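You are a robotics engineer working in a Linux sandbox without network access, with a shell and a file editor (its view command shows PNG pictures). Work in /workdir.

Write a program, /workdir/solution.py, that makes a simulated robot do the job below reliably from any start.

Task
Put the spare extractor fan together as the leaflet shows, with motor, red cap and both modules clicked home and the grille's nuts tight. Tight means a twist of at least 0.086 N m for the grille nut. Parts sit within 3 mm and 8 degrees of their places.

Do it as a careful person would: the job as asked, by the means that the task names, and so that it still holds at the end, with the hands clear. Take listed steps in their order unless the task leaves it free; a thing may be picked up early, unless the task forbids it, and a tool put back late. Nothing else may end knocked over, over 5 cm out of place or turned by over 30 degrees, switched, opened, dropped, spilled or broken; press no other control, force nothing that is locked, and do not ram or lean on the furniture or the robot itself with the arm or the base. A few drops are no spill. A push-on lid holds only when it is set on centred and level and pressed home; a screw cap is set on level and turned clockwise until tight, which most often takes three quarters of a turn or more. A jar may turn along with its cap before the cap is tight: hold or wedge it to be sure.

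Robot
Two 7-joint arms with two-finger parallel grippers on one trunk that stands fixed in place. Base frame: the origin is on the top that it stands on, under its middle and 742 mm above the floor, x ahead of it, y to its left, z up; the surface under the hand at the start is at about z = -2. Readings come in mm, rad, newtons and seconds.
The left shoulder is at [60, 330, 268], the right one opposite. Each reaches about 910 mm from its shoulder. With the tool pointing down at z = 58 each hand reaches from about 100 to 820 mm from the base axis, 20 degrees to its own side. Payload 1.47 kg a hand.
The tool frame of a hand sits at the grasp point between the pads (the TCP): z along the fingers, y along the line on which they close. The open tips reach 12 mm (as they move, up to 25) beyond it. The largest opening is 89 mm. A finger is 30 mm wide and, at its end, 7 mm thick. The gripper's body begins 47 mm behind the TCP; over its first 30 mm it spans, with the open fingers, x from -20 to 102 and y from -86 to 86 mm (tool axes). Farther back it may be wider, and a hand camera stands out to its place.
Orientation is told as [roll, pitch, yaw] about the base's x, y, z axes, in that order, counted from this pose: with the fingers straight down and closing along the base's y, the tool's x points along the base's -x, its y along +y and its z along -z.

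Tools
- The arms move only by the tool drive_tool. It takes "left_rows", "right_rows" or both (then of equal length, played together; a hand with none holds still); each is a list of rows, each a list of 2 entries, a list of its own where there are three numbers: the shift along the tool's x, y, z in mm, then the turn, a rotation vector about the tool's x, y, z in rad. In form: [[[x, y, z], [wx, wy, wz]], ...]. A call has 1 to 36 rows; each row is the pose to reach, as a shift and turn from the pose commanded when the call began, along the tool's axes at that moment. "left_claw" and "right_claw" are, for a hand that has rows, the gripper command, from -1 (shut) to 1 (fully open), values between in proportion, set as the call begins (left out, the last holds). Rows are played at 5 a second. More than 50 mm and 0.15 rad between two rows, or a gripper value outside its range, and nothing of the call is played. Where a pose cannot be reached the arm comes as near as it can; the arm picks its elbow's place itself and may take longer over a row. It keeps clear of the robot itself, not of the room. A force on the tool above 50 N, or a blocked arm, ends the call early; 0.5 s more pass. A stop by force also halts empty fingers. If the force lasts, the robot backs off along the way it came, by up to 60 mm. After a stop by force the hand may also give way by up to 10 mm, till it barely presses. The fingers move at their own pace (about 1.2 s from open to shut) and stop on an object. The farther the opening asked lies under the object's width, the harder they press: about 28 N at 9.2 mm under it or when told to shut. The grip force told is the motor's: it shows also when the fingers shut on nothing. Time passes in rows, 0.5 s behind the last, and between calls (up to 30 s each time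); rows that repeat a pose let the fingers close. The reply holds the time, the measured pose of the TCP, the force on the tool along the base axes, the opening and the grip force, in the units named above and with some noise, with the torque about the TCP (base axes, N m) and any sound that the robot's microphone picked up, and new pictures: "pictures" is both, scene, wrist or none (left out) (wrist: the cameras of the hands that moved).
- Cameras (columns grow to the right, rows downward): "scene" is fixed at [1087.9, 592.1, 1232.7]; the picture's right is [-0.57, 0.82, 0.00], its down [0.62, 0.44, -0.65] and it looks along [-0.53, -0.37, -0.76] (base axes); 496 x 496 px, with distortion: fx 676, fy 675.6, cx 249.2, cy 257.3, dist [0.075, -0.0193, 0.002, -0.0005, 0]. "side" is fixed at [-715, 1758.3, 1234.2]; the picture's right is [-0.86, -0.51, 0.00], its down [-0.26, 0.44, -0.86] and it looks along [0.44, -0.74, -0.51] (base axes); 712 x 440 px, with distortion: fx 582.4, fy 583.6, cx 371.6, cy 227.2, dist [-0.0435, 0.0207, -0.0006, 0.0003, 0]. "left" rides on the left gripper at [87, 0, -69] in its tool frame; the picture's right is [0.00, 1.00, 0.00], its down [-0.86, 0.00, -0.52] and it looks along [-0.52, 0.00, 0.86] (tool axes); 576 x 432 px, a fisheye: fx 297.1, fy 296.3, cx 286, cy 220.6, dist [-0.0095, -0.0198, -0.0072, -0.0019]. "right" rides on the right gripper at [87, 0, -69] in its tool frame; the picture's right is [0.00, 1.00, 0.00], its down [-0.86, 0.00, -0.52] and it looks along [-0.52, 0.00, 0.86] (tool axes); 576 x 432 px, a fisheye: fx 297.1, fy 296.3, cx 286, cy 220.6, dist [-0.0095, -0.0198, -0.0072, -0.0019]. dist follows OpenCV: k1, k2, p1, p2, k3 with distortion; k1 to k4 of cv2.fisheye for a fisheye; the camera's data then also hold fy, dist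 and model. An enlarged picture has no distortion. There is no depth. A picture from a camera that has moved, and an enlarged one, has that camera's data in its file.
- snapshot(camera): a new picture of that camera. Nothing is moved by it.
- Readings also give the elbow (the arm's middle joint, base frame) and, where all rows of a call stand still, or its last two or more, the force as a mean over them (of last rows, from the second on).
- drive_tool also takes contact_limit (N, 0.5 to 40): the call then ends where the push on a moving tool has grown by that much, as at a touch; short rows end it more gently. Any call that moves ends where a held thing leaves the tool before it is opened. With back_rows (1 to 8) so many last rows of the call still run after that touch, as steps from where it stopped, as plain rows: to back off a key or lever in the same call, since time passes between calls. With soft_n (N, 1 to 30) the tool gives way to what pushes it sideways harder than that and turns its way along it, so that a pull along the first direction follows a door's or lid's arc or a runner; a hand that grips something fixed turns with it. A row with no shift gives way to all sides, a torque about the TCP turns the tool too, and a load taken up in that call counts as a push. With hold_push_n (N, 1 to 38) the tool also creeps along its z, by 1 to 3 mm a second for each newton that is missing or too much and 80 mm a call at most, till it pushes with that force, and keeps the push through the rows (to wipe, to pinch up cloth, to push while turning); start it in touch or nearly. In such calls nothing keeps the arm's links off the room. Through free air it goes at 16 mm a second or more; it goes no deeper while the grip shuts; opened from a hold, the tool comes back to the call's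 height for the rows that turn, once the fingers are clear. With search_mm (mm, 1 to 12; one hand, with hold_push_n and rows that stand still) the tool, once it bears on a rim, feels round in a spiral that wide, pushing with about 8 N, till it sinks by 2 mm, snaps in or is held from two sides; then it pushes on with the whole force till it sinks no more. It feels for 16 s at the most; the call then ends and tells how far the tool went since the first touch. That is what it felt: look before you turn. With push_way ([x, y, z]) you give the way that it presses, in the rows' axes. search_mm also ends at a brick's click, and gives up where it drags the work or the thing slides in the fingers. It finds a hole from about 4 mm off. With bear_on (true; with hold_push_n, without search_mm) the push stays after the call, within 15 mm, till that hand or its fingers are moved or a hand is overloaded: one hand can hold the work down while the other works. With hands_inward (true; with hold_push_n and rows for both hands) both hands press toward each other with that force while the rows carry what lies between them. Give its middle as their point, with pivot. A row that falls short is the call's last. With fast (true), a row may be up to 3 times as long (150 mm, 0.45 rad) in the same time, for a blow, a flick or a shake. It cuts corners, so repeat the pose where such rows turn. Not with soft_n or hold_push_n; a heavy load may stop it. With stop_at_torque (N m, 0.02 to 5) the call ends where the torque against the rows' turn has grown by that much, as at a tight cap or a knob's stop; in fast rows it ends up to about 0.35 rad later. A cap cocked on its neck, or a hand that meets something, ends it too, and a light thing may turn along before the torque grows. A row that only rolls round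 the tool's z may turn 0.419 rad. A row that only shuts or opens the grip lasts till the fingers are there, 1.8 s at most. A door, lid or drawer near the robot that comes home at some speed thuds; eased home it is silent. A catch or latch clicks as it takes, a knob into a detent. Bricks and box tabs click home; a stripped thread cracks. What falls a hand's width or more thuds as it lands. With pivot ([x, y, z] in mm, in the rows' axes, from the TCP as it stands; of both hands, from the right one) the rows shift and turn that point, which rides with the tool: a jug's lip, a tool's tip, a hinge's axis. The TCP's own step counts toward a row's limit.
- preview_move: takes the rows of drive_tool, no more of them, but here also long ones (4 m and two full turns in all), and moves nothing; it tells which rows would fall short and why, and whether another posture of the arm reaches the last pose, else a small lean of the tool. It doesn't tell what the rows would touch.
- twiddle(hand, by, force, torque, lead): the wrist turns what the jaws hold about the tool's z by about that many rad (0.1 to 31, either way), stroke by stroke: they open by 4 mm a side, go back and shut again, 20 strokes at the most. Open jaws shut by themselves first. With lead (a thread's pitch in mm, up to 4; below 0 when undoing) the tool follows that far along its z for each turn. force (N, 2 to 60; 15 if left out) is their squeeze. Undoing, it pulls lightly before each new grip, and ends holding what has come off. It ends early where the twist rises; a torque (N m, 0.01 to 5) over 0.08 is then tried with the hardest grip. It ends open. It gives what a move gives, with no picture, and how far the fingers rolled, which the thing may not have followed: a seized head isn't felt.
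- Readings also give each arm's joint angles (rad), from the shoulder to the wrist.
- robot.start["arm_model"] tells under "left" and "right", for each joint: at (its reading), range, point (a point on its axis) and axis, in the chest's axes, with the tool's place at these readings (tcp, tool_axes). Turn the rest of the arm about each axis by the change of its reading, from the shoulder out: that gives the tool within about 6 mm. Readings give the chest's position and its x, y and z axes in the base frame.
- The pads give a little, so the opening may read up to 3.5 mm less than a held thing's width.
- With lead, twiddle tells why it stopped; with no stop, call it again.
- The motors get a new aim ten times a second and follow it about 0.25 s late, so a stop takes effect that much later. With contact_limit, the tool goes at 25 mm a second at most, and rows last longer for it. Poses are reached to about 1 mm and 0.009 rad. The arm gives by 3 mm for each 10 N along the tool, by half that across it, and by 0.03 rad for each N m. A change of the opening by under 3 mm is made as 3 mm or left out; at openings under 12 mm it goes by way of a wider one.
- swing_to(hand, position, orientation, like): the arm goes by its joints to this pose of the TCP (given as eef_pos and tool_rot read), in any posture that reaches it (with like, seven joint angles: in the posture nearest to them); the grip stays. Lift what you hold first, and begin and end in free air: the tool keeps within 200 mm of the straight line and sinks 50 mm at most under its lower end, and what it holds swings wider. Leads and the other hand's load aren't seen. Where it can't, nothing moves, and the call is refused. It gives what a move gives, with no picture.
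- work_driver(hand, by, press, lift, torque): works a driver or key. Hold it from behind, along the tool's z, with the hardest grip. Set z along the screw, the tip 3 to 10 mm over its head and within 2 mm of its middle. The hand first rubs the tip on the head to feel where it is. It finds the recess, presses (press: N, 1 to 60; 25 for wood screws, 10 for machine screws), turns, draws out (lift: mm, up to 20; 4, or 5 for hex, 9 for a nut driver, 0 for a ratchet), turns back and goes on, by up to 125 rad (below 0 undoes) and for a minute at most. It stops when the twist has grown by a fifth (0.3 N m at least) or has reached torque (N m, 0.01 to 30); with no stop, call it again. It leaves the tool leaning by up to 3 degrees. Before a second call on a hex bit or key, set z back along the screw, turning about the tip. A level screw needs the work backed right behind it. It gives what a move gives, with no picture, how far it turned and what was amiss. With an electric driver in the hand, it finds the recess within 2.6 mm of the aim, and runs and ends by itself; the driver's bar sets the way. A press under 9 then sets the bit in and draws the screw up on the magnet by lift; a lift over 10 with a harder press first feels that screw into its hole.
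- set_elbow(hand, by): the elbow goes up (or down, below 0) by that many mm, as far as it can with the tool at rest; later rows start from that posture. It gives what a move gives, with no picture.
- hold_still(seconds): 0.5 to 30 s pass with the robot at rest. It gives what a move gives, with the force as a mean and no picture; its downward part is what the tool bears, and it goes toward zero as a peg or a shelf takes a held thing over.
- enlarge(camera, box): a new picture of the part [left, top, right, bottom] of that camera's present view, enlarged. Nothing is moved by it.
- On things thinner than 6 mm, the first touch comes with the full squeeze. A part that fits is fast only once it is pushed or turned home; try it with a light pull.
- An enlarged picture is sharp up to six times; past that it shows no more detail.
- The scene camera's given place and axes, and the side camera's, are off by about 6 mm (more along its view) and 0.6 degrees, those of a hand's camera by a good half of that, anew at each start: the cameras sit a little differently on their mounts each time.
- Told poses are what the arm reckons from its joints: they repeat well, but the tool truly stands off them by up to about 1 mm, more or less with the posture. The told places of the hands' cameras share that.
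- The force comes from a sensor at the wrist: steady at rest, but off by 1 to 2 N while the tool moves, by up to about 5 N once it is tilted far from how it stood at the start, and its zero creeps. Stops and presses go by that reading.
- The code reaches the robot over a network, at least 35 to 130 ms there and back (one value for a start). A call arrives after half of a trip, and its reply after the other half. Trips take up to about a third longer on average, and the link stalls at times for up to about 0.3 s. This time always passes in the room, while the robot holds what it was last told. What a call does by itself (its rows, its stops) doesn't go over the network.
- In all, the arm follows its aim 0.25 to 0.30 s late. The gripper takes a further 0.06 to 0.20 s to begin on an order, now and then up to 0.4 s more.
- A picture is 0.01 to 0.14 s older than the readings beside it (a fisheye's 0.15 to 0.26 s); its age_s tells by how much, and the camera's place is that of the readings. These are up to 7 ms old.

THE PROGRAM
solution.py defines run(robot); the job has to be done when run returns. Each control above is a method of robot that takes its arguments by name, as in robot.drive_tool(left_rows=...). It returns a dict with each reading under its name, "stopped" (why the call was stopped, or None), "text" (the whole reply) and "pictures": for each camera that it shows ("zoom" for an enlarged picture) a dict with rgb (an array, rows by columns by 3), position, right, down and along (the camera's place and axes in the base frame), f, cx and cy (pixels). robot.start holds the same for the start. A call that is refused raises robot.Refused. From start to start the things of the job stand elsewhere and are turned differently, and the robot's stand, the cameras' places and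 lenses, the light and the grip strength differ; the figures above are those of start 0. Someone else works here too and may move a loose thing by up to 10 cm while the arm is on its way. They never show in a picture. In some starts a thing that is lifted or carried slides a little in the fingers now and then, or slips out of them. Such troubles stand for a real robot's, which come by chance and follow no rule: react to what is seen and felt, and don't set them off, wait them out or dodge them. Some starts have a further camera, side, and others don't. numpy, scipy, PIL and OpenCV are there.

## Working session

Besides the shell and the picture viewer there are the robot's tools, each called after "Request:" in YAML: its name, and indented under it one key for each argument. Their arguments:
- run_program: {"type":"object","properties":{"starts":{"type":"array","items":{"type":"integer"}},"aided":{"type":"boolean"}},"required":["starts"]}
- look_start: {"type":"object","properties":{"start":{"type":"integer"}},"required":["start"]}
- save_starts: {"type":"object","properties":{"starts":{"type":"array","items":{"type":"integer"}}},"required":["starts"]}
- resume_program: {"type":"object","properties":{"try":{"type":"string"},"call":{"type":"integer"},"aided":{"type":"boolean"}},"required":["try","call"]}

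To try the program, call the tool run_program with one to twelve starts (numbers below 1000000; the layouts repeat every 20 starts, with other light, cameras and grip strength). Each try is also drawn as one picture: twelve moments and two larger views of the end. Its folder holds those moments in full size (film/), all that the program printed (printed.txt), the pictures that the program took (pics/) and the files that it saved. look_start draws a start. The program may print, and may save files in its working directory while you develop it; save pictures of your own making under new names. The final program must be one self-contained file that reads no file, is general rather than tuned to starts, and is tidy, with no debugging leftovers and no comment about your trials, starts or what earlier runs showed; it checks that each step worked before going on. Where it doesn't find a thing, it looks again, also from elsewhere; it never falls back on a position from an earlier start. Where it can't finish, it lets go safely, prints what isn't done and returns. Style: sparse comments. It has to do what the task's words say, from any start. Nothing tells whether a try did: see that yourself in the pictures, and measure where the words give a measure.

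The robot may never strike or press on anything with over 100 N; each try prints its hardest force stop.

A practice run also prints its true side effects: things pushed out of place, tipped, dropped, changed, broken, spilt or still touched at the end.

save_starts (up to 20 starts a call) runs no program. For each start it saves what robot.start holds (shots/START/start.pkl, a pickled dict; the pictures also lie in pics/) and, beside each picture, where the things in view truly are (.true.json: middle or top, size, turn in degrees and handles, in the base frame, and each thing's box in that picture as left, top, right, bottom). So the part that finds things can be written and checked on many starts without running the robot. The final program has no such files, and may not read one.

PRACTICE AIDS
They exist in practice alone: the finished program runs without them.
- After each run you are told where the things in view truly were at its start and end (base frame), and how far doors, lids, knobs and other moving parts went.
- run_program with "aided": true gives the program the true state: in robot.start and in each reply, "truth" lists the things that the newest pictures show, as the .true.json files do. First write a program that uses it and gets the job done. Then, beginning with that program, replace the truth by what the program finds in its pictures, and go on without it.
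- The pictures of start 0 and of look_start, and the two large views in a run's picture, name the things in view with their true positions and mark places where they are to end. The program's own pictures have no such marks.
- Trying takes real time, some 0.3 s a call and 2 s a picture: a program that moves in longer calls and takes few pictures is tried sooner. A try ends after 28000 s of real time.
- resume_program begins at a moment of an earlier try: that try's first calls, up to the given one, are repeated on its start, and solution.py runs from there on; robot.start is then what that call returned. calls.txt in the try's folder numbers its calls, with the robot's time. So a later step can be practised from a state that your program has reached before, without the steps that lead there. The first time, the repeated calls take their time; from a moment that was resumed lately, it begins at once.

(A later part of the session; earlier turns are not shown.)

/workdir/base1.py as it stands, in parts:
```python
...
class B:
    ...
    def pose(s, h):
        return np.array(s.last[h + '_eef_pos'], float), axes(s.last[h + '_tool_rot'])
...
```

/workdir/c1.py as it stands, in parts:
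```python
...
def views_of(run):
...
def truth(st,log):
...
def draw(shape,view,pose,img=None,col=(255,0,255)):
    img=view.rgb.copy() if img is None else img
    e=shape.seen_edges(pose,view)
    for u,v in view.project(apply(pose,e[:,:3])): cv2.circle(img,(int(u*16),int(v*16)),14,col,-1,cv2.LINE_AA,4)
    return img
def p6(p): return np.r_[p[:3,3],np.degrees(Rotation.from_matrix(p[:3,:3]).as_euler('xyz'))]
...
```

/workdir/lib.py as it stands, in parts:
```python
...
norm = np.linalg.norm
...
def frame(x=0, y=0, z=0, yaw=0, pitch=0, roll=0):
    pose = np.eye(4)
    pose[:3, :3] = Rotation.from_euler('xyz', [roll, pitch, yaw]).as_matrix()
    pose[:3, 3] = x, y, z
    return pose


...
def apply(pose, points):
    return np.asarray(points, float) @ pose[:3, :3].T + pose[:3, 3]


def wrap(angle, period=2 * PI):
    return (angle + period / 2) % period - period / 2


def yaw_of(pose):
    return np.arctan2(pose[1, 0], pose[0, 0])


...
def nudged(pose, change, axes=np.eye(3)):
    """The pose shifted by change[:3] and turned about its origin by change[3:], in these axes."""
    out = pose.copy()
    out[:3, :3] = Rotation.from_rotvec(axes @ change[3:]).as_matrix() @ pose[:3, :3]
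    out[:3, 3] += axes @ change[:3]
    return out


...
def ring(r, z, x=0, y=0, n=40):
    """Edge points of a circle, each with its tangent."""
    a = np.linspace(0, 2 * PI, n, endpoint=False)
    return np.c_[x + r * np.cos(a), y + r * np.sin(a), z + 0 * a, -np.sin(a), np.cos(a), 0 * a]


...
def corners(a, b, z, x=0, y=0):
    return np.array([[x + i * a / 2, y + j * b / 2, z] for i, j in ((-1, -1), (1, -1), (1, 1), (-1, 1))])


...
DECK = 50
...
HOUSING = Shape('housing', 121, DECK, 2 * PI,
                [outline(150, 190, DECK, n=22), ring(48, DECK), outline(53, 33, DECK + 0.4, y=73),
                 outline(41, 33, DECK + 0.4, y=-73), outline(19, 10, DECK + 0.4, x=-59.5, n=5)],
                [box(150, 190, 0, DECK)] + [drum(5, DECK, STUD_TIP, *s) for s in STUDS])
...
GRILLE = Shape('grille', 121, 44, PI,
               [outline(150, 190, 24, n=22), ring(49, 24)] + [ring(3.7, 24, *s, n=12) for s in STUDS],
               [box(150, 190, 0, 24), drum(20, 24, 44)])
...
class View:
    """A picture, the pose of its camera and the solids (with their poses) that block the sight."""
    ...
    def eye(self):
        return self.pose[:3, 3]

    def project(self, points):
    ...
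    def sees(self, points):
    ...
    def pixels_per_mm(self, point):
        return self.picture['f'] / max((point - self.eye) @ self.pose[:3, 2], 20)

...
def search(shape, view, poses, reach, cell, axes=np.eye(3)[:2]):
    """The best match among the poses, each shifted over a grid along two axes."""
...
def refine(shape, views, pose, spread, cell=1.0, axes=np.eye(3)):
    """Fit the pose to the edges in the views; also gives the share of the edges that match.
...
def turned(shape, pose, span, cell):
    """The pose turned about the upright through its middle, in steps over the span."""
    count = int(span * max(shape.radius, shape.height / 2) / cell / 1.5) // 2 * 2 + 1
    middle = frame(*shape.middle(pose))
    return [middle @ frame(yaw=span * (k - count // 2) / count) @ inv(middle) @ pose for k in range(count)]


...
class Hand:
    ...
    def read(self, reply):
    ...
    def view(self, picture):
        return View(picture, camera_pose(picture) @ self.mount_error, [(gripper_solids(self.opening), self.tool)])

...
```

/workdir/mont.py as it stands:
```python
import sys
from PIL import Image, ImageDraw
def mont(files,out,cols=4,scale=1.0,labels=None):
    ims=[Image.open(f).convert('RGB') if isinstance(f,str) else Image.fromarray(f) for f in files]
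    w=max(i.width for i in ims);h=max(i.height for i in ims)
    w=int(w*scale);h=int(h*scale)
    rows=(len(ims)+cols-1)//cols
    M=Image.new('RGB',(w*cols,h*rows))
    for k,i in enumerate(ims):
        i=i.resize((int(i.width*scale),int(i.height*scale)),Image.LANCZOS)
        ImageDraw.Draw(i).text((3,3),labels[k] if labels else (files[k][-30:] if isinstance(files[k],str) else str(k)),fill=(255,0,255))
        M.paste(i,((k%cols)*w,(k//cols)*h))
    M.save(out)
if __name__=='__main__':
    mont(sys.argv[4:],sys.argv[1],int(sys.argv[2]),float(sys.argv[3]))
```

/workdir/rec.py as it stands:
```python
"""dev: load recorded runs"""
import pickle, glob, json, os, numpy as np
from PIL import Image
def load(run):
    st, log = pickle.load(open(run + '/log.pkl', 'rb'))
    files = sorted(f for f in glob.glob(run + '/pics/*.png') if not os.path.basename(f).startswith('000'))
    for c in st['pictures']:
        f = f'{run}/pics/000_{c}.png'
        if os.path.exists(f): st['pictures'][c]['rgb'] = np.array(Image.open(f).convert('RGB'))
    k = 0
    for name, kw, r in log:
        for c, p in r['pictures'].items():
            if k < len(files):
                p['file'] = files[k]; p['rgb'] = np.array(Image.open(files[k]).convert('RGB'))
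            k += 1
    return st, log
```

```bash
cd /workdir && python3 - <<'EOF'
from c1 import *
st,log,V=views_of('runs/008_start11')
T=truth(st,log); H=T['spare fan housing']
L=[]
for v in V:
    if v.kind!='enlarge': continue
    p=search(HOUSING,v,turned(HOUSING,H,0.3,2.5),25,2.5)
    p,sh=refine(HOUSING,[v],p,[10,10,10,.03,.03,.1],cell=2.5)
    L.append(draw(HOUSING,v,p)); print(p6(p),sh,v.picture.get('age_s'))
mont(L,'v/m.png',3,1)
for n,kw,r in log:
    if 'left_eef_pos' in r: print(n,r['time'],r['left_eef_pos'],r['left_tool_rot'],r['right_eef_pos'],r['right_tool_rot'],r['stopped'])
EOF
cat runs/008_start11/printed.txt
```

```text
[292.79  17.81 -14.39  -0.22  -0.15   4.41] 0.8230088495575221 0.238
[293.31  22.51 -12.88  -0.18  -0.28   4.33] 0.995575221238938 0.233
[287.29  20.44 -13.11   0.02  -0.28   4.35] 1.0 0.219
[285.39  15.04  -0.97   0.93   0.73   4.5 ] 0.4298245614035088 0.228
[287.97  18.63  -0.73   0.67   0.26   4.58] 0.40969162995594716 0.223
[293.    14.04  -1.92  -0.45   1.05   4.6 ] 0.4247787610619469 0.219
drive_tool 2.2 [319.9, 420.0, 300.1] [-0.005, 0.0, 0.803] [460.9, -212.3, 291.0] [0.002, 0.0, 0.0] None
drive_tool 5.0 [319.9, 420.0, 300.0] [-0.004, 0.0, 0.801] [320.6, -419.7, 299.9] [-0.003, 0.002, -0.801] None
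drive_tool 7.4 [334.4, 300.0, 299.4] [0.003, 0.183, 0.146] [320.6, -419.6, 300.0] [-0.003, 0.002, -0.801] None
drive_tool 9.6 [334.3, 130.0, 299.1] [0.0, 0.181, -0.002] [320.5, -419.7, 300.0] [-0.003, 0.002, -0.801] None
drive_tool 11.9 [311.6, 20.0, 169.3] [0.005, 0.401, 0.101] [320.5, -419.6, 300.0] [-0.003, 0.002, -0.801] None
drive_tool 15.3 [297.9, 37.5, 169.4] [0.0, 0.004, 1.302] [320.6, -419.6, 300.0] [-0.003, 0.002, -0.801] None
drive_tool 18.6 [275.0, 28.4, 169.7] [0.0, 0.003, 2.599] [320.5, -419.6, 300.0] [-0.003, 0.002, -0.801] None
drive_tool 22.2 [319.9, 420.4, 299.7] [-0.005, 0.004, 0.798] [320.5, -419.6, 300.0] [-0.003, 0.002, -0.801] None
drive_tool 25.2 [320.2, 419.6, 299.8] [-0.002, 0.002, 0.801] [334.2, -299.9, 299.9] [0.003, 0.18, -0.15] None
drive_tool 27.4 [320.1, 419.7, 299.8] [-0.002, 0.002, 0.801] [334.5, -129.9, 299.7] [-0.001, 0.178, -0.004] None
drive_tool 29.7 [320.0, 419.9, 299.8] [-0.002, 0.002, 0.801] [311.2, 15.5, 169.8] [-0.003, 0.396, -0.099] None
drive_tool 33.1 [320.1, 419.6, 299.8] [-0.002, 0.002, 0.801] [297.4, -1.7, 169.9] [0.002, 0.0, -1.3] None
drive_tool 36.6 [320.2, 419.6, 299.8] [-0.002, 0.002, 0.801] [275.0, 7.1, 170.1] [0.0, 0.0, -2.595] None
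drive_tool 40.2 [320.2, 419.6, 299.8] [-0.002, 0.002, 0.801] [319.1, -420.8, 299.5] [0.004, 0.0, -0.796] None
None
None
None [0.86, -0.679, -0.574, 2.299, -0.253, 1.602, -2.56]
None [1.098, -0.389, -0.447, 2.161, -0.049, 1.477, -2.442]
None [1.162, 0.051, -0.438, 2.154, 0.326, 1.246, -2.471]
None [1.033, -0.237, -0.141, 2.466, -0.038, 0.909, -0.922]
None [0.937, -0.26, 0.014, 2.491, 0.003, 0.908, 0.407]
None [1.258, -0.915, -0.782, 2.278, -0.456, 1.719, -2.286]
None [1.592, -0.557, -0.808, 2.154, -0.255, 1.515, -2.22]
None [1.808, 0.239, -1.086, 2.053, 0.508, 1.312, -2.555]
None [1.7, -0.19, -0.735, 2.368, -0.162, 0.92, -0.768]
None [1.571, -0.187, -0.553, 2.388, -0.124, 0.916, 0.553]
wall 57 cpu 1
```

View /workdir/v/m.png

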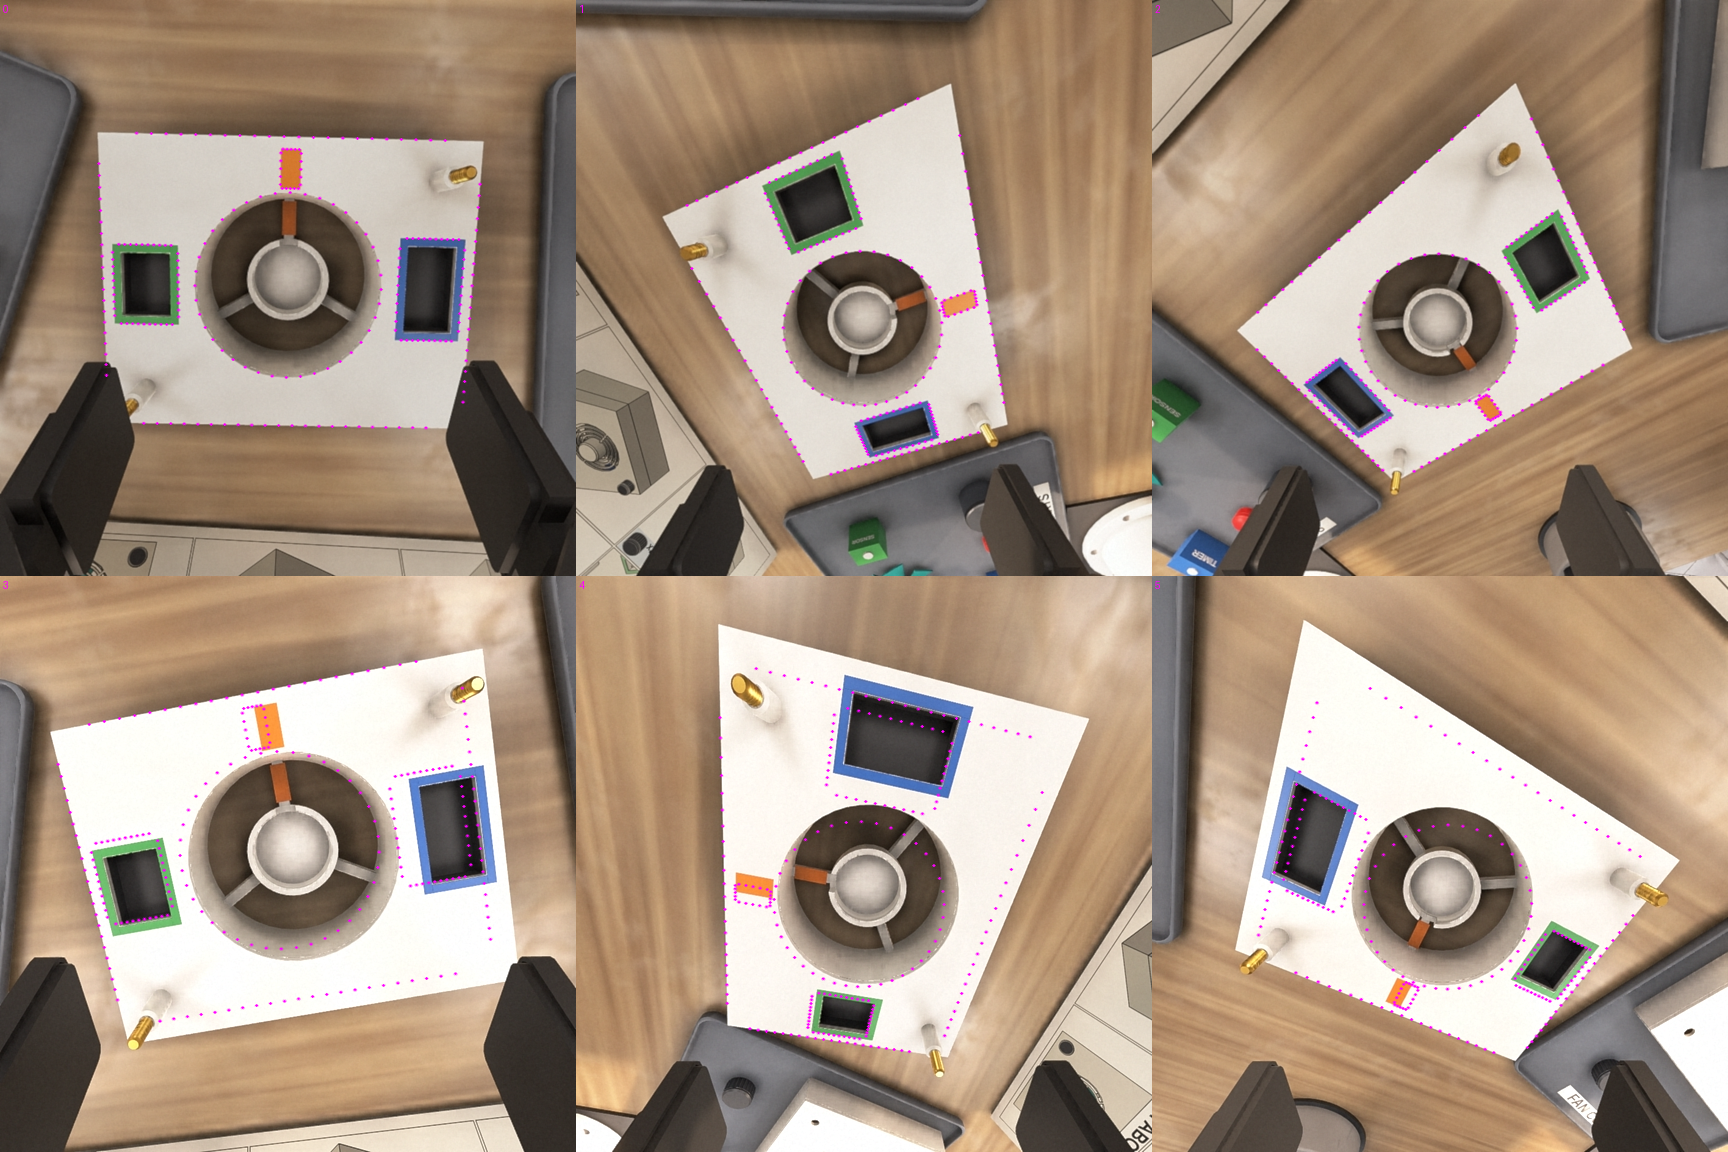

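```bash
cd /workdir && cat > c2.py <<'EOF'
from c1 import *
import pickle
def calib(views,fits):
    marks=corners(150,190,DECK)
    seen=[v.project(apply(p,marks)) for v,p in zip(views,fits)]
    def misfit(c):
        E=nudged(np.eye(4),c[:6]); H=frame(*c[6:])
        r=[(View(v.picture,v.pose@E).project(apply(H,marks))-uv).ravel()/v.pixels_per_mm(H[:3,3])/0.3 for v,uv in zip(views,seen)]
        return np.concatenate(r+[c[:6]/[5,5,8,.008,.008,.008]])
    s=least_squares(misfit,np.r_[np.zeros(6),fits[0][:3,3],yaw_of(fits[0])],x_scale=[1,1,1,.01,.01,.01,1,1,1,.01])
    return nudged(np.eye(4),s.x[:6]),frame(*s.x[6:]),np.sqrt((s.fun[:-6]**2).mean())*0.3
if __name__=='__main__':
  out={}
  for s in (0,2,4,5,7,9,11,12,14,18,19):
    st,log,V=views_of(f'runs/008_start{s}')
    T=truth(st,log); H=T['spare fan housing']
    for hand in ('left','right'):
        vs=[v for v in V if v.kind=='enlarge' and v.hand==hand]; fits=[];sh=[]
        for v in vs:
            g=frame(6,-5,0)@H@frame(yaw=0.05)
            p=search(HOUSING,v,[frame(z=z)@q for z in range(-24,25,6) for q in turned(HOUSING,g,0.3,2.5)],25,2.5)
            p,s_=refine(HOUSING,[v],p,[10,10,10,.03,.03,.1],cell=2.5)
            fits.append(p);sh.append(s_)
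        E,Hh,res=calib(vs,fits)
        out[s,hand]=E,Hh
        print(s,hand,np.array(sh),'E',p6(E),'H-true',(p6(Hh)-p6(H))[[0,1,2,5]],round(res,2))
  pickle.dump(out,open('cal.pkl','wb'))
EOF
time python3 c2.py
```

```text
0 left [1. 1. 1.] E [-1.81 -5.39 -0.78 -0.08 -0.01  0.32] H-true [ 0.44  0.05 -1.26 -0.04] 0.1
0 right [1. 1. 1.] E [ 0.8   0.79  0.02  0.31  0.45 -0.27] H-true [ 0.81 -0.34 -1.69  0.44] 0.1
2 left [1. 1. 1.] E [-0.44  0.74  0.48 -0.27 -0.1   0.26] H-true [-0.39  0.11 -0.77 -0.13] 0.11
2 right [1. 1. 1.] E [ 0.95 -0.96 -5.92 -0.2   0.1  -0.09] H-true [ 0.57  0.51  0.74 -0.43] 0.08
4 left [1.   0.99 0.99] E [ 2.71 -1.46  2.77 -0.05 -0.22  0.46] H-true [ 0.96  0.13  0.94 -0.85] 0.08
4 right [1. 1. 1.] E [ 1.19 -1.17 -1.87 -0.   -0.18  0.1 ] H-true [ 1.57 -0.27 -1.12 -0.65] 0.08
5 left [1. 1. 1.] E [-2.89 -2.4   0.17  0.11  0.53 -0.35] H-true [1.18 0.15 0.84 0.27] 0.14
5 right [1.   0.99 1.  ] E [0.55 2.64 2.68 0.06 0.09 0.13] H-true [0.71 0.16 0.66 0.02] 0.1
7 left [1.   1.   0.99] E [ 2.26  0.6  -2.1   0.   -0.35  0.7 ] H-true [ 0.4   0.21 -0.21 -0.63] 0.11
7 right [1.   0.99 0.99] E [ 1.66 -2.31  2.31  0.19 -0.03 -0.01] H-true [ 0.24 -0.06 -1.3   0.24] 0.07
9 left [0.99 1.   1.  ] E [ 6.01 -2.37  3.83 -0.12  0.21  0.08] H-true [-0.16  0.04  0.35  0.14] 0.05
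9 right [1.   0.99 1.  ] E [-4.42  0.33 -2.18  0.01  0.03 -0.03] H-true [-0.48  0.62 -0.2   0.17] 0.11
11 left [0.97 1.   1.  ] E [ -0.45   0.19 -10.96  -0.05   0.06   0.37] H-true [-0.4  -0.43 -0.44  0.05] 0.09
11 right [1. 1. 1.] E [-0.59  1.44 12.56 -0.21 -0.31  0.41] H-true [-0.19  0.58  2.27  0.18] 0.11
12 left [1. 1. 1.] E [-2.98 -1.87 -3.44 -0.04  0.09  0.23] H-true [ 0.79 -0.26  0.53  0.33] 0.05
12 right [1.   1.   0.99] E [-2.94  2.31 -0.52  0.07  0.42 -0.23] H-true [-1.07 -1.69 -0.94  0.67] 0.2
14 left [1. 1. 1.] E [-1.24 -5.99 -4.37 -0.12  0.19  0.04] H-true [ 0.47  0.25 -0.8   0.3 ] 0.1
14 right [0.99 1.   1.  ] E [ 0.59  0.85 -7.12  0.08 -0.27 -0.05] H-true [ 0.87 -0.72  0.18  0.  ] 0.11
18 left [1. 1. 1.] E [ 3.83 -3.74  4.37 -0.22  0.24 -0.07] H-true [ 0.26  0.34  0.22 -0.05] 0.07
18 right [1.   0.99 1.  ] E [ 1.58  0.27  1.64  0.12 -0.12  0.17] H-true [ 0.28 -0.08 -0.24 -0.21] 0.09
19 left [1. 1. 1.] E [-0.36 -1.43  4.38  0.27  0.19 -0.2 ] H-true [-1.03  0.61 -1.05  0.06] 0.07
19 right [0.99 1.   1.  ] E [-2.75 -0.27 -8.6  -0.22 -0.18  0.51] H-true [-1.01 -0.53 -1.36 -0.71] 0.08
real	0m11.:00s
user	0m12.019s
sys	0m0.167s
```

```bash
cd /workdir && cat > c3.py <<'EOF'
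from c1 import *
import pickle
cal=pickle.load(open('cal.pkl','rb'))
def hue_cue(hue, width):
    def cue(rgb):
        h,s,v=cv2.split(cv2.cvtColor(rgb.astype(np.float32)/255,cv2.COLOR_RGB2HSV))
        return np.clip(2-abs(wrap(h-hue,360))/width,0,1)*np.clip((s-0.25)/0.2,0,1)*(v>0.1)
    return cue
def darkness(rgb): return -np.log(rgb.max(2)+np.float32(10))
def warmth(rgb):
    r,g,b=cv2.split(rgb+np.float32(10)); return np.log(r/b).clip(0.1)
CUES={'impeller cap':(hue_cue(357,9),10,10,24),'fan impeller':(hue_cue(174,12),12,36,56),'timer module':(hue_cue(217,12),22,13,38),
 'damp sensor module':(hue_cue(122,16),22,12,34),'fan motor':(warmth,36,6,15),'grille nut':(darkness,10,11,22),
 'spare fan housing':(darkness,50,45,56),'fan grille':(darkness,24,48,60)}
def spots(view,cue,z,rin,rout,cell=2):
    xs,ys=np.arange(60,700,cell),np.arange(-640,640,cell)
    grid=np.dstack(np.meshgrid(xs,ys,[z],indexing='ij')).reshape(-1,3)
    uv=view.project(grid).reshape(len(xs),len(ys),2).astype(np.float32)
    m=cv2.remap(cue(view.rgb).astype(np.float32),uv,None,cv2.INTER_LINEAR,borderMode=cv2.BORDER_REPLICATE)
    k=cv2.getStructuringElement(cv2.MORPH_ELLIPSE,(int(rin/cell)*2+1,)*2).astype(np.float32)
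    inner=cv2.filter2D(m,-1,k/k.sum()); soft=cv2.GaussianBlur(m,(0,0),1)
    outer=np.sort([np.roll(soft,np.round(p[:2]/cell).astype(int),(0,1)) for p in ring(rout,0,n=12)],0)[-2]
    sc=inner-outer
    peaks=np.flatnonzero((sc==cv2.dilate(sc,np.ones((int(rout/cell)*2+1,)*2)))&(sc>0.05))
    peaks=peaks[view.sees(grid[peaks])]
    peaks=peaks[np.argsort(-sc.ravel()[peaks])]
    return grid[peaks],sc.ravel()[peaks]
if __name__=='__main__':
  D={}
  for s in (0,2,4,5,7,9,11,12,14,18,19):
    st,log,V=views_of(f'runs/008_start{s}')
    T=truth(st,log); V=[v for v in V if v.kind=='snapshot']
    for name,P in T.items():
        key=name.rstrip('2')
        if key not in CUES: continue
        cue,z,a,b=CUES[key]
        for i in ((2,3) if 'grille' in name else (1,3) if 'housing' in name else (0,1)):
            v=V[i]
            if 'housing' not in name: v=View(v.picture,v.pose@cal[s,v.hand][0],v.blockers)
            pts,sc=spots(v,cue,P[2,3]+z,a,b)
            d=norm(pts[:,:2]-P[:2,3],axis=1); j=d.argmin()
            D.setdefault((name,i),[]).append(f'{j}:{d[j]:.0f}:{sc[j]:.2f}/{np.delete(sc,j).max() if len(sc)>1 else 0:.2f}')
  for k,v in D.items(): print(k,' '.join(v))
EOF
time python3 c3.py
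```

```text
('spare fan housing', 1) 0:6:0.78/0.33 0:4:0.64/0.28 0:4:0.49/0.27 0:2:0.77/0.29 0:6:0.51/0.30 0:6:0.69/0.28 0:6:0.72/0.25 0:4:0.53/0.27 0:3:0.75/0.36 0:5:0.76/0.34 0:3:0.86/0.35
('spare fan housing', 3) 0:10:0.66/0.42 0:8:0.53/0.34 0:1:0.63/0.32 0:6:0.76/0.45 0:4:0.63/0.27 0:3:0.62/0.43 0:7:0.75/0.38 0:7:0.66/0.31 0:8:0.58/0.46 0:2:0.57/0.45 0:7:0.75/0.39
('fan impeller', 0) 0:9:0.77/0.06 0:7:0.88/0.06 0:7:0.89/0.00 0:9:0.80/0.00 0:6:0.88/0.00 0:5:0.79/0.00 0:9:0.82/0.00 0:5:0.86/0.00 0:6:0.77/0.06 0:7:0.87/0.00 0:7:0.86/0.00
('fan impeller', 1) 0:9:0.91/0.11 0:10:0.93/0.00 0:6:0.71/0.00 0:8:0.90/0.00 0:6:0.75/0.00 0:7:0.92/0.10 0:9:0.90/0.00 0:5:0.80/0.00 0:7:0.93/0.06 0:9:0.95/0.11 0:6:0.91/0.05
('fan grille', 2) 1:0:0.46/0.49 1:1:0.36/0.38 1:1:0.40/0.55 1:1:0.34/0.57 1:1:0.34/0.49 0:0:0.48/0.46 2:0:0.39/0.46 1:2:0.39/0.56 1:1:0.42/0.42 0:1:0.49/0.40 2:0:0.40/0.57
('fan grille', 3) 1:3:0.44/0.65 1:2:0.35/0.53 1:2:0.33/0.62 1:3:0.38/0.73 1:1:0.28/0.60 1:2:0.45/0.62 2:2:0.41/0.74 1:4:0.32/0.64 1:1:0.47/0.58 1:1:0.48/0.53 1:3:0.39/0.76
('fan motor', 0) 4:1:0.29/0.79 3:3:0.31/0.71 4:3:0.25/0.70 4:5:0.37/0.81 3:4:0.28/0.73 5:0:0.20/0.67 3:5:0.33/0.83 2:4:0.28/0.73 3:1:0.27/0.72 6:0:0.19/0.70 3:2:0.32/0.80
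('fan motor', 1) 4:4:0.33/0.69 5:5:0.33/0.60 6:1:0.19/0.76 5:5:0.37/0.74 5:2:0.31/0.74 4:4:0.26/0.62 5:5:0.44/0.73 5:1:0.21/0.70 5:3:0.33/0.67 5:4:0.18/0.66 5:4:0.29/0.79
('impeller cap', 0) 0:2:1.00/0.00 0:2:1.00/1.00 0:1:1.00/0.00 0:2:1.00/0.98 0:2:1.00/0.00 0:1:1.00/0.00 0:1:1.00/0.08 0:1:1.00/0.00 0:1:0.98/0.00 0:1:1.00/0.00 0:3:1.00/0.00
('impeller cap', 1) 0:2:1.00/0.00 0:2:1.00/1.00 0:1:1.00/0.00 0:2:1.00/0.98 0:2:1.00/0.00 0:1:1.00/0.00 0:2:1.00/0.98 0:1:1.00/0.00 0:3:0.99/0.00 0:2:1.00/0.00 0:4:1.00/0.00
('timer module', 0) 0:11:0.89/0.34 0:11:0.88/0.55 0:13:0.91/0.22 0:13:0.84/0.41 0:12:0.89/0.22 0:12:0.88/0.39 0:13:0.85/0.53 0:11:0.82/0.41 0:12:0.91/0.38 0:12:0.91/0.38 0:13:0.88/0.32
('timer module', 1) 0:10:0.85/0.81 0:9:0.84/0.68 0:11:0.88/0.20 0:11:0.85/0.52 0:10:0.87/0.30 0:11:0.88/0.37 0:15:0.83/0.47 0:11:0.90/0.39 0:10:0.83/0.67 0:8:0.84/0.67 0:13:0.81/0.34
('damp sensor module', 0) 0:12:0.77/0.11 0:9:0.66/0.38 0:13:0.76/0.00 0:6:0.70/0.24 0:12:0.79/0.17 0:10:0.88/0.35 0:8:0.71/0.46 0:11:0.81/0.22 0:12:0.80/0.42 0:12:0.88/0.21 0:12:0.85/0.30
('damp sensor module', 1) 0:13:0.68/0.13 0:12:0.68/0.51 0:10:0.76/0.12 0:9:0.68/0.32 0:12:0.73/0.10 0:13:0.67/0.41 0:8:0.63/0.38 0:10:0.75/0.17 0:14:0.77/0.46 0:12:0.82/0.31 0:13:0.76/0.16
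('grille nut', 2) 13:8:0.24/1.21 11:6:0.25/1.18 8:3:0.28/1.14 24:9:0.14/1.19 10:1:0.28/0.98 10:3:0.29/1.11 30:14:0.13/1.21 7:2:0.32/0.99 6:13:0.35/1.31 12:6:0.26/1.19 13:12:0.25/1.27
('grille nut', 3) 10:5:0.28/1.05 10:4:0.29/1.00 6:7:0.38/0.99 15:10:0.23/0.98 5:7:0.38/0.99 7:6:0.36/0.88 31:6:0.17/0.90 3:2:0.37/0.95 18:6:0.23/1.09 12:4:0.27/1.05 27:4:0.18/1.05
('grille nut2', 2) 44:8:0.09/1.21 8:4:0.28/1.18 6:6:0.31/1.14 49:8:0.06/1.19 7:3:0.30/0.98 9:3:0.31/1.11 65:54:0.05/1.21 10:2:0.31/0.99 13:6:0.27/1.31 15:2:0.25/1.19 59:15:0.05/1.27
('grille nut2', 3) 21:12:0.21/1.05 12:8:0.26/1.00 2:9:0.48/0.99 12:13:0.26/0.98 2:9:0.45/0.99 3:8:0.41/0.88 25:17:0.22/0.90 1:4:0.47/0.95 19:4:0.22/1.09 10:6:0.29/1.05 40:19:0.12/1.05
real	0m9.824s
user	0m17.297s
sys	0m0.995s
```

```bash
cd /workdir && cat > c3.py <<'EOF'
from c1 import *
import pickle
cal=pickle.load(open('cal.pkl','rb'))
def hue_cue(hue, width):
    def cue(rgb):
        h,s,v=cv2.split(cv2.cvtColor(rgb.astype(np.float32)/255,cv2.COLOR_RGB2HSV))
        return np.clip(2-abs(wrap(h-hue,360))/width,0,1)*np.clip((s-0.25)/0.2,0,1)*(v>0.1)
    return cue
def darkness(rgb): return -np.log(rgb.max(2)+np.float32(10))
def warmth(rgb):
    r,g,b=cv2.split(rgb+np.float32(10)); return np.log(r/b).clip(0.1)
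CUES={'impeller cap':(hue_cue(357,9),10,13,24),'fan impeller':(hue_cue(174,12),12,44,56),'timer module':(hue_cue(217,12),22,21,38),
 'damp sensor module':(hue_cue(122,16),22,18,34),'fan motor':(warmth,36,6,15),'grille nut':(darkness,10,14,22),
 'spare fan housing':(darkness,50,45,56),'fan grille':(darkness,24,48,60)}
def spots(view,cue,z,rin,rout,cell=2):
    xs,ys=np.arange(100,700,cell),np.arange(-640,640,cell)
    grid=np.dstack(np.meshgrid(xs,ys,[z],indexing='ij')).reshape(-1,3)
    uv=view.project(grid).reshape(len(xs),len(ys),2).astype(np.float32)
    m=cv2.remap(cue(view.rgb).astype(np.float32),uv,None,cv2.INTER_LINEAR,borderMode=cv2.BORDER_REPLICATE)
    k=cv2.getStructuringElement(cv2.MORPH_ELLIPSE,(int(rin/cell)*2+1,)*2).astype(np.float32)
    soft=cv2.GaussianBlur(m,(0,0),1); inner=cv2.filter2D(soft,-1,k/k.sum())
    outer=np.sort([np.roll(soft,np.round(p[:2]/cell).astype(int),(0,1)) for p in ring(rout,0,n=12)],0)[-4]
    sc=inner-outer
    peaks=np.flatnonzero((inner==cv2.dilate(inner,np.ones((int(rin/cell/1.5)*2+1,)*2)))&(sc>0.05))
    peaks=np.array([p for p in peaks if view.sees(grid[p]+ring(rin,0,n=6)[:,:3]).all()],int)
    peaks=peaks[np.argsort(-sc.ravel()[peaks])]
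    return grid[peaks],sc.ravel()[peaks]
if __name__=='__main__':
  D={};L=[]
  for s in (0,2,4,5,7,9,11,12,14,18,19):
    st,log,V=views_of(f'runs/008_start{s}')
    T=truth(st,log); V=[v for v in V if v.kind=='snapshot']
    for name,P in T.items():
        key=name.rstrip('2')
        if key not in CUES: continue
        cue,z,a,b=CUES[key]
        for i in ((2,3) if 'grille' in name else (1,3) if 'housing' in name else (0,1)):
            v=V[i]
            if 'housing' not in name: v=View(v.picture,v.pose@cal[s,v.hand][0],v.blockers+[(HOUSING.solids,T['spare fan housing'])]+([(GRILLE.solids,T['fan grille'])] if 'nut' in name else []))
            pts,sc=spots(v,cue,P[2,3]+z,a,b)
            d=norm(pts[:,:2]-P[:2,3],axis=1); j=d.argmin()
            D.setdefault((name,i),[]).append(f'{j}:{d[j]:.0f}:{sc[j]:.2f}/{np.delete(sc,j).max() if len(sc)>1 else 0:.2f}')
            if name in('fan motor','grille nut') and i in (0,2) and s in (0,5,11,19):
                im=v.rgb.copy()
                for q,c in zip(v.project(pts[:8]),sc): cv2.putText(im,f'{c:.2f}',tuple(q.astype(int)),0,0.4,(255,0,255))
                L.append(im)
  for k,v in D.items(): print(k,' '.join(v))
  mont(L,'v/m.png',4,0.85)
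EOF
time python3 c3.py
```

```text
('spare fan housing', 1) 0:4:0.78/0.37 0:4:0.63/0.28 0:1:0.48/0.23 0:4:0.79/0.28 0:6:0.52/0.26 0:4:0.68/0.37 0:6:0.73/0.25 0:7:0.56/0.33 0:3:0.76/0.37 0:5:0.75/0.28 0:3:0.84/0.42
('spare fan housing', 3) 0:10:0.66/0.42 0:8:0.54/0.33 0:4:0.64/0.32 0:6:0.76/0.36 0:4:0.62/0.27 0:2:0.68/0.43 0:8:0.74/0.39 0:8:0.67/0.31 0:9:0.59/0.45 0:5:0.60/0.45 0:7:0.77/0.39
('fan impeller', 0) 0:6:0.67/0.00 0:5:0.76/0.00 0:4:0.74/0.00 0:3:0.66/0.00 0:3:0.74/0.00 0:3:0.70/0.00 0:4:0.67/0.00 0:1:0.74/0.00 0:6:0.66/0.00 0:5:0.76/0.00 0:6:0.72/0.00
('fan impeller', 1) 0:8:0.76/0.08 0:7:0.78/0.00 0:4:0.63/0.00 0:5:0.76/0.00 0:3:0.66/0.00 0:6:0.79/0.07 0:6:0.76/0.00 0:4:0.70/0.00 0:7:0.78/0.06 0:5:0.82/0.08 0:7:0.76/0.06
('fan grille', 2) 0:0:0.45/0.31 0:1:0.35/0.18 0:1:0.39/0.21 0:1:0.33/0.17 0:1:0.33/0.30 0:0:0.46/0.45 0:0:0.38/0.31 0:2:0.38/0.08 0:1:0.40/0.21 0:1:0.47/0.17 0:2:0.39/0.06
('fan grille', 3) 0:2:0.43/0.22 0:2:0.34/0.29 0:2:0.33/0.20 0:3:0.37/0.22 0:1:0.28/0.22 0:2:0.44/0.23 0:2:0.40/0.23 0:4:0.31/0.16 0:1:0.45/0.15 0:1:0.46/0.29 0:2:0.39/0.21
('fan motor', 0) 2:1:0.25/0.75 2:5:0.26/0.75 2:3:0.21/0.72 2:5:0.32/0.86 2:6:0.24/0.74 2:2:0.17/0.67 1:5:0.29/0.82 2:4:0.24/0.73 2:1:0.23/0.72 2:3:0.16/0.74 1:3:0.28/0.82
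('fan motor', 1) 2:4:0.29/0.70 2:5:0.29/0.62 3:1:0.16/0.70 3:5:0.32/0.74 3:2:0.26/0.77 2:4:0.22/0.65 2:5:0.39/0.80 3:2:0.17/0.77 4:5:0.29/0.61 3:4:0.16/0.60 3:4:0.26/0.73
('impeller cap', 0) 0:2:0.88/0.00 0:2:0.89/0.88 0:1:0.90/0.00 0:2:0.90/0.00 0:2:0.89/0.00 0:1:0.86/0.00 0:1:0.89/0.06 0:1:0.89/0.00 0:1:0.86/0.00 0:1:0.87/0.00 0:3:0.87/0.00
('impeller cap', 1) 0:2:0.93/0.00 0:2:0.93/0.92 0:1:0.89/0.00 0:2:0.93/0.87 0:2:0.89/0.00 0:2:0.91/0.00 0:2:0.93/0.87 0:1:0.88/0.00 0:1:0.90/0.00 0:2:0.93/0.00 0:4:0.93/0.00
('timer module', 0) 0:1:0.78/0.00 0:2:0.81/0.26 0:1:0.65/0.00 0:1:0.67/0.00 0:2:0.64/0.00 0:1:0.77/0.00 0:1:0.67/0.22 0:1:0.67/0.00 0:1:0.81/0.00 0:2:0.84/0.00 0:1:0.66/0.00
('timer module', 1) 0:3:0.84/0.80 0:8:0.83/0.31 0:1:0.80/0.00 0:3:0.82/0.20 0:2:0.80/0.00 0:2:0.86/0.00 0:2:0.80/0.18 0:1:0.82/0.00 0:9:0.85/0.68 0:6:0.86/0.85 0:4:0.77/0.00
('damp sensor module', 0) 0:6:0.49/0.00 0:2:0.51/0.20 0:6:0.56/0.00 0:3:0.59/0.11 0:4:0.62/0.09 0:3:0.64/0.18 0:3:0.59/0.25 0:0:0.69/0.00 0:6:0.49/0.21 0:2:0.61/0.16 0:4:0.55/0.15
('damp sensor module', 1) 0:10:0.50/0.00 0:5:0.55/0.25 0:3:0.48/0.00 0:3:0.51/0.15 0:4:0.44/0.00 0:4:0.47/0.23 0:2:0.49/0.13 0:2:0.51/0.00 0:9:0.61/0.23 0:7:0.64/0.21 0:8:0.57/0.00
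('grille nut', 2) 8:6:0.22/0.56 6:4:0.24/0.43 2:1:0.27/0.55 7:5:0.18/0.48 6:1:0.26/0.53 3:2:0.27/0.59 19:11:0.09/0.61 4:2:0.30/0.56 3:14:0.25/0.55 9:4:0.25/0.57 11:10:0.17/0.53
('grille nut', 3) 2:1:0.25/0.52 8:2:0.27/0.53 3:8:0.30/0.59 11:10:0.17/0.57 2:5:0.33/0.42 3:4:0.29/0.35 13:5:0.17/0.66 1:4:0.30/0.39 5:4:0.23/0.35 6:3:0.25/0.34 12:1:0.21/0.54
('grille nut2', 2) 16:6:0.12/0.56 5:1:0.26/0.43 3:5:0.26/0.55 16:9:0.09/0.48 5:3:0.28/0.53 4:0:0.26/0.59 17:77:0.10/0.61 7:0:0.28/0.56 4:3:0.25/0.55 8:0:0.25/0.57 15:65:0.10/0.53
('grille nut2', 3) 15:10:0.14/0.52 11:8:0.19/0.53 1:9:0.38/0.59 12:14:0.17/0.57 1:7:0.38/0.42 0:6:0.35/0.32 16:13:0.15/0.66 0:4:0.39/0.30 8:3:0.21/0.35 7:8:0.24/0.34 33:13:0.07/0.54
real	0m11.807s
user	0m20.020s
sys	0m0.903s
```

View /workdir/v/m.png

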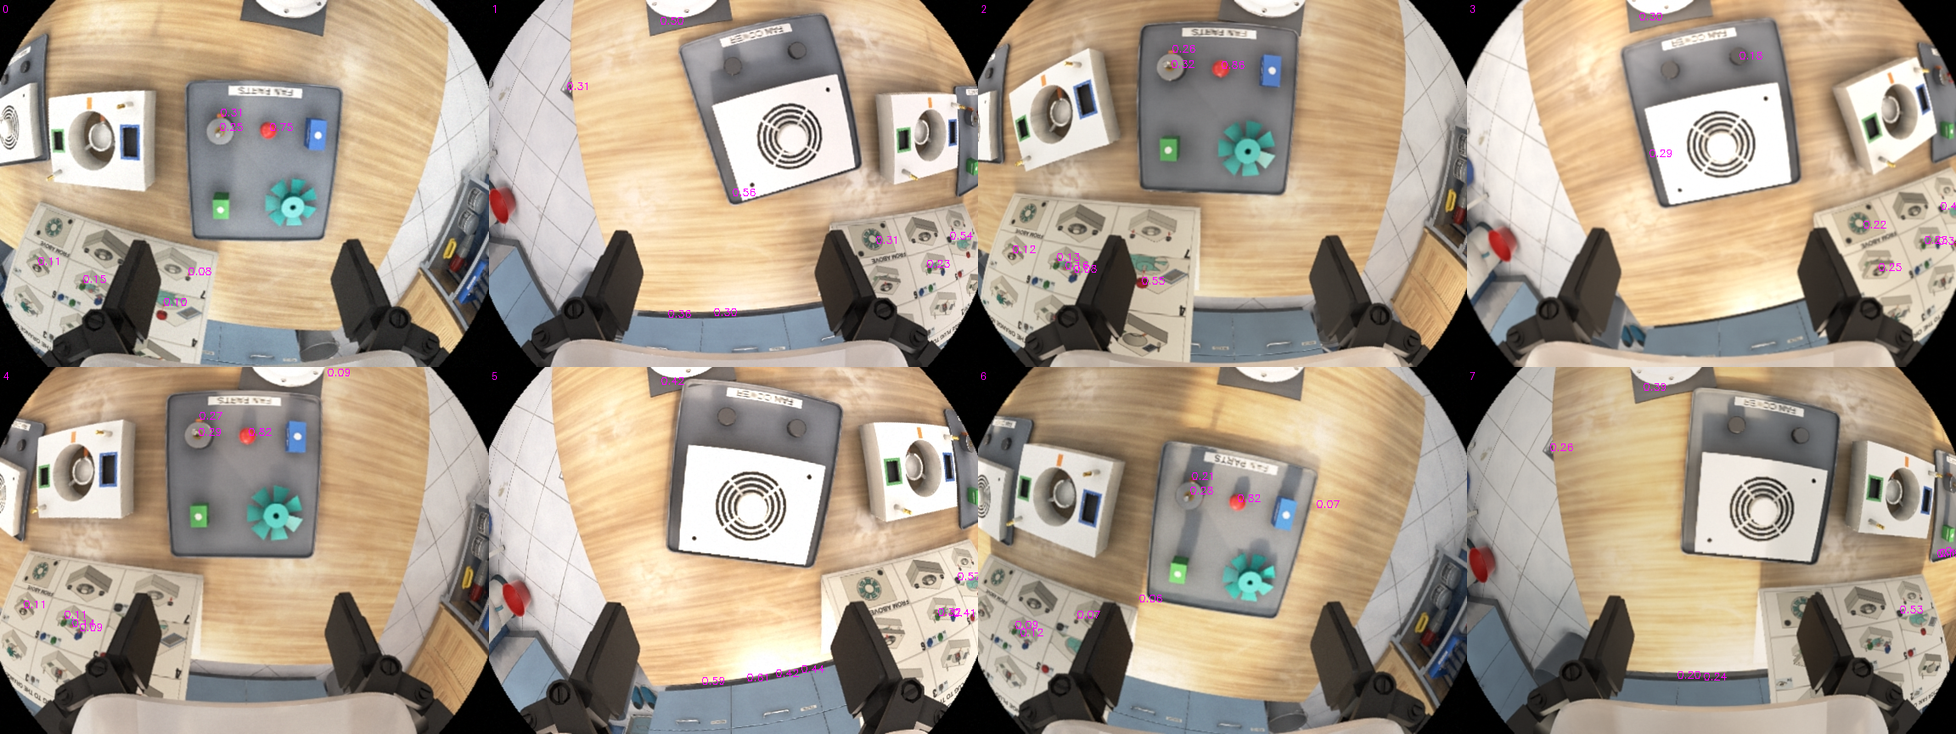

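```bash
cd /workdir && python3 - <<'EOF'
import re
s=open('c3.py').read()
a=s.index('def warmth'); b=s.index("if __name__")
s=s[:a]+'''def warmth(rgb):
    r,g,b=cv2.split(rgb+np.float32(10)); return np.log(np.minimum(r,g)/b).clip(0.05)
CUES={'impeller cap':(hue_cue(357,9),8,10,16),'fan impeller':(hue_cue(174,12),10,24,52),'timer module':(hue_cue(217,12),24,11,34),
 'damp sensor module':(hue_cue(122,16),24,11,30),'fan motor':(warmth,34,4,13),'grille nut':(darkness,8,11,17),
 'spare fan housing':(darkness,50,42,54),'fan grille':(darkness,24,46,54)}
def spots(view,cue,z,rin,rout,cell=2):
    xs,ys=np.arange(60,700,cell),np.arange(-640,640,cell)
    grid=np.dstack(np.meshgrid(xs,ys,[z],indexing='ij')).reshape(-1,3)
    uv=view.project(grid).reshape(len(xs),len(ys),2).astype(np.float32)
    m=cv2.remap(cv2.GaussianBlur(cue(view.rgb).astype(np.float32),(0,0),0.8),uv,None,cv2.INTER_LINEAR,borderMode=cv2.BORDER_REPLICATE)
    at=lambda p: np.roll(m,np.round(p[:2]/cell).astype(int),(0,1))
    sc=np.mean([np.tanh((at(p*rin)-at(p*rout))/0.15) for p in ring(1,0,n=20)],0)
    sc=cv2.GaussianBlur(sc,(0,0),(rout-rin)/6/cell)
    peaks=np.flatnonzero((sc==cv2.dilate(sc,np.ones((int(rout/cell)*2+1,)*2)))&(sc>0.2))
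    peaks=np.array([p for p in peaks if view.sees(grid[p]+ring(rin,0,n=6)[:,:3]).all()],int)
    peaks=peaks[np.argsort(-sc.ravel()[peaks])]
    return grid[peaks],sc.ravel()[peaks]
'''+s[b:]
s=s.replace("+([(GRILLE.solids,T['fan grille'])] if 'nut' in name else [])","")
open('c3.py','w').write(s)
EOF
time python3 c3.py
```

```text
('spare fan housing', 1) 0:4:0.99/0.91 0:2:0.96/0.91 0:3:0.93/0.54 0:4:0.99/0.95 0:4:0.93/0.83 0:8:0.99/0.94 0:4:0.96/0.93 0:6:0.94/0.92 0:5:0.99/0.92 0:5:0.99/0.95 0:0:1.00/0.94
('spare fan housing', 3) 0:8:0.98/0.89 0:6:0.93/0.89 0:2:0.98/0.91 0:5:0.99/0.94 0:3:0.99/0.93 0:3:0.98/0.92 0:10:0.99/0.89 0:5:0.98/0.91 0:7:0.95/0.88 0:3:0.96/0.92 0:6:0.97/0.94
('fan impeller', 0) 0:5:0.96/0.00 0:5:0.97/0.32 0:6:0.98/0.00 0:7:0.93/0.00 0:4:0.98/0.00 0:1:0.96/0.00 0:6:0.95/0.00 0:2:0.97/0.00 0:3:0.97/0.00 0:4:0.97/0.00 0:6:0.97/0.00
('fan impeller', 1) 0:7:0.98/0.30 0:7:0.98/0.27 0:4:0.95/0.24 0:6:0.98/0.00 0:4:0.96/0.22 0:5:0.98/0.41 0:6:0.98/0.00 0:2:0.96/0.25 0:5:0.98/0.30 0:5:0.99/0.44 0:4:0.98/0.28
('fan grille', 2) 0:0:0.92/0.49 0:1:0.93/0.49 0:1:0.92/0.51 0:1:0.92/0.50 0:1:0.96/0.54 0:0:0.96/0.49 0:2:0.91/0.52 0:2:0.93/0.52 0:1:0.91/0.52 0:1:0.93/0.53 0:0:0.96/0.52
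('fan grille', 3) 0:3:0.91/0.57 0:2:0.90/0.57 0:2:0.94/0.49 0:3:0.95/0.60 0:1:0.94/0.49 0:2:0.95/0.50 0:2:0.93/0.57 0:4:0.92/0.51 0:1:0.91/0.57 0:1:0.96/0.50 0:3:0.98/0.58
('fan motor', 0) 0:1:0.72/0.49 0:3:0.74/0.39 0:3:0.70/0.49 0:3:0.81/0.48 0:4:0.78/0.48 0:0:0.65/0.42 0:4:0.77/0.50 0:2:0.71/0.41 0:1:0.71/0.52 0:2:0.60/0.48 0:2:0.75/0.44
('fan motor', 1) 0:2:0.82/0.58 0:5:0.85/0.48 0:1:0.55/0.50 0:5:0.84/0.49 0:2:0.69/0.54 0:4:0.76/0.49 0:5:0.86/0.51 0:1:0.58/0.44 0:3:0.82/0.56 0:2:0.65/0.52 0:2:0.75/0.49
('impeller cap', 0) 0:2:1.00/0.00 0:1:1.00/1.00 0:1:1.00/0.00 0:2:1.00/0.00 0:2:1.00/0.00 0:1:1.00/0.00 0:1:1.00/0.23 0:1:1.00/0.00 0:1:1.00/0.00 0:1:1.00/0.00 0:1:1.00/0.00
('impeller cap', 1) 0:2:1.00/0.00 0:2:1.00/0.98 0:1:1.00/0.00 0:2:1.00/0.99 0:2:1.00/0.00 0:1:1.00/0.00 0:1:1.00/1.00 0:1:1.00/0.00 0:1:1.00/0.00 0:1:1.00/0.00 0:3:1.00/0.00
('timer module', 0) 0:1:0.95/0.00 0:2:0.94/0.58 0:1:0.91/0.00 0:1:0.92/0.00 0:2:0.91/0.00 0:1:0.94/0.00 0:1:0.92/0.43 0:1:0.92/0.00 0:1:0.94/0.00 0:0:0.95/0.00 0:1:0.93/0.00
('timer module', 1) 1:9:0.91/0.92 0:8:0.91/0.67 0:1:0.94/0.00 0:1:0.92/0.55 0:3:0.94/0.00 0:7:0.92/0.00 0:1:0.92/0.50 0:1:0.95/0.00 1:7:0.89/0.90 1:2:0.89/0.91 0:10:0.90/0.00
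('damp sensor module', 0) 0:3:0.87/0.00 0:2:0.91/0.52 0:2:0.85/0.00 0:3:0.94/0.36 0:1:0.92/0.27 0:3:0.92/0.38 0:2:0.94/0.44 0:3:0.93/0.00 0:2:0.86/0.39 0:2:0.90/0.37 0:2:0.89/0.35
('damp sensor module', 1) 0:14:0.84/0.00 0:1:0.91/0.63 0:3:0.88/0.00 0:0:0.93/0.40 0:2:0.85/0.00 0:0:0.87/0.40 0:2:0.93/0.37 0:2:0.88/0.00 0:12:0.88/0.40 0:0:0.89/0.40 0:2:0.89/0.00
('grille nut', 2) 43:3:0.52/0.91 35:1:0.54/0.87 1:1:0.90/0.92 21:1:0.61/0.91 2:1:0.86/0.92 2:2:0.85/0.90 53:17:0.42/0.91 1:4:0.89/0.92 9:17:0.69/0.90 43:16:0.53/0.92 46:16:0.49/0.94
('grille nut', 3) 0:1:0.89/0.74 2:1:0.88/0.95 4:1:0.75/0.90 23:15:0.60/0.93 0:1:0.87/0.82 0:3:0.86/0.76 36:1:0.57/0.78 6:4:0.71/0.85 3:1:0.71/0.81 0:2:0.79/0.75 1:1:0.81/0.83
('grille nut2', 2) 15:18:0.65/0.91 2:1:0.84/0.87 2:1:0.77/0.92 55:9:0.38/0.91 1:1:0.88/0.92 1:2:0.89/0.90 52:22:0.42/0.91 3:4:0.78/0.92 6:1:0.70/0.90 1:0:0.81/0.92 63:20:0.38/0.94
('grille nut2', 3) 37:16:0.58/0.89 32:16:0.59/0.95 2:17:0.78/0.90 7:15:0.70/0.93 2:1:0.79/0.87 4:3:0.70/0.86 13:16:0.63/0.78 2:10:0.74/0.85 23:1:0.60/0.81 22:16:0.60/0.79 57:19:0.56/0.83
real	0m10.832s
user	0m18.951s
sys	0m0.153s
```

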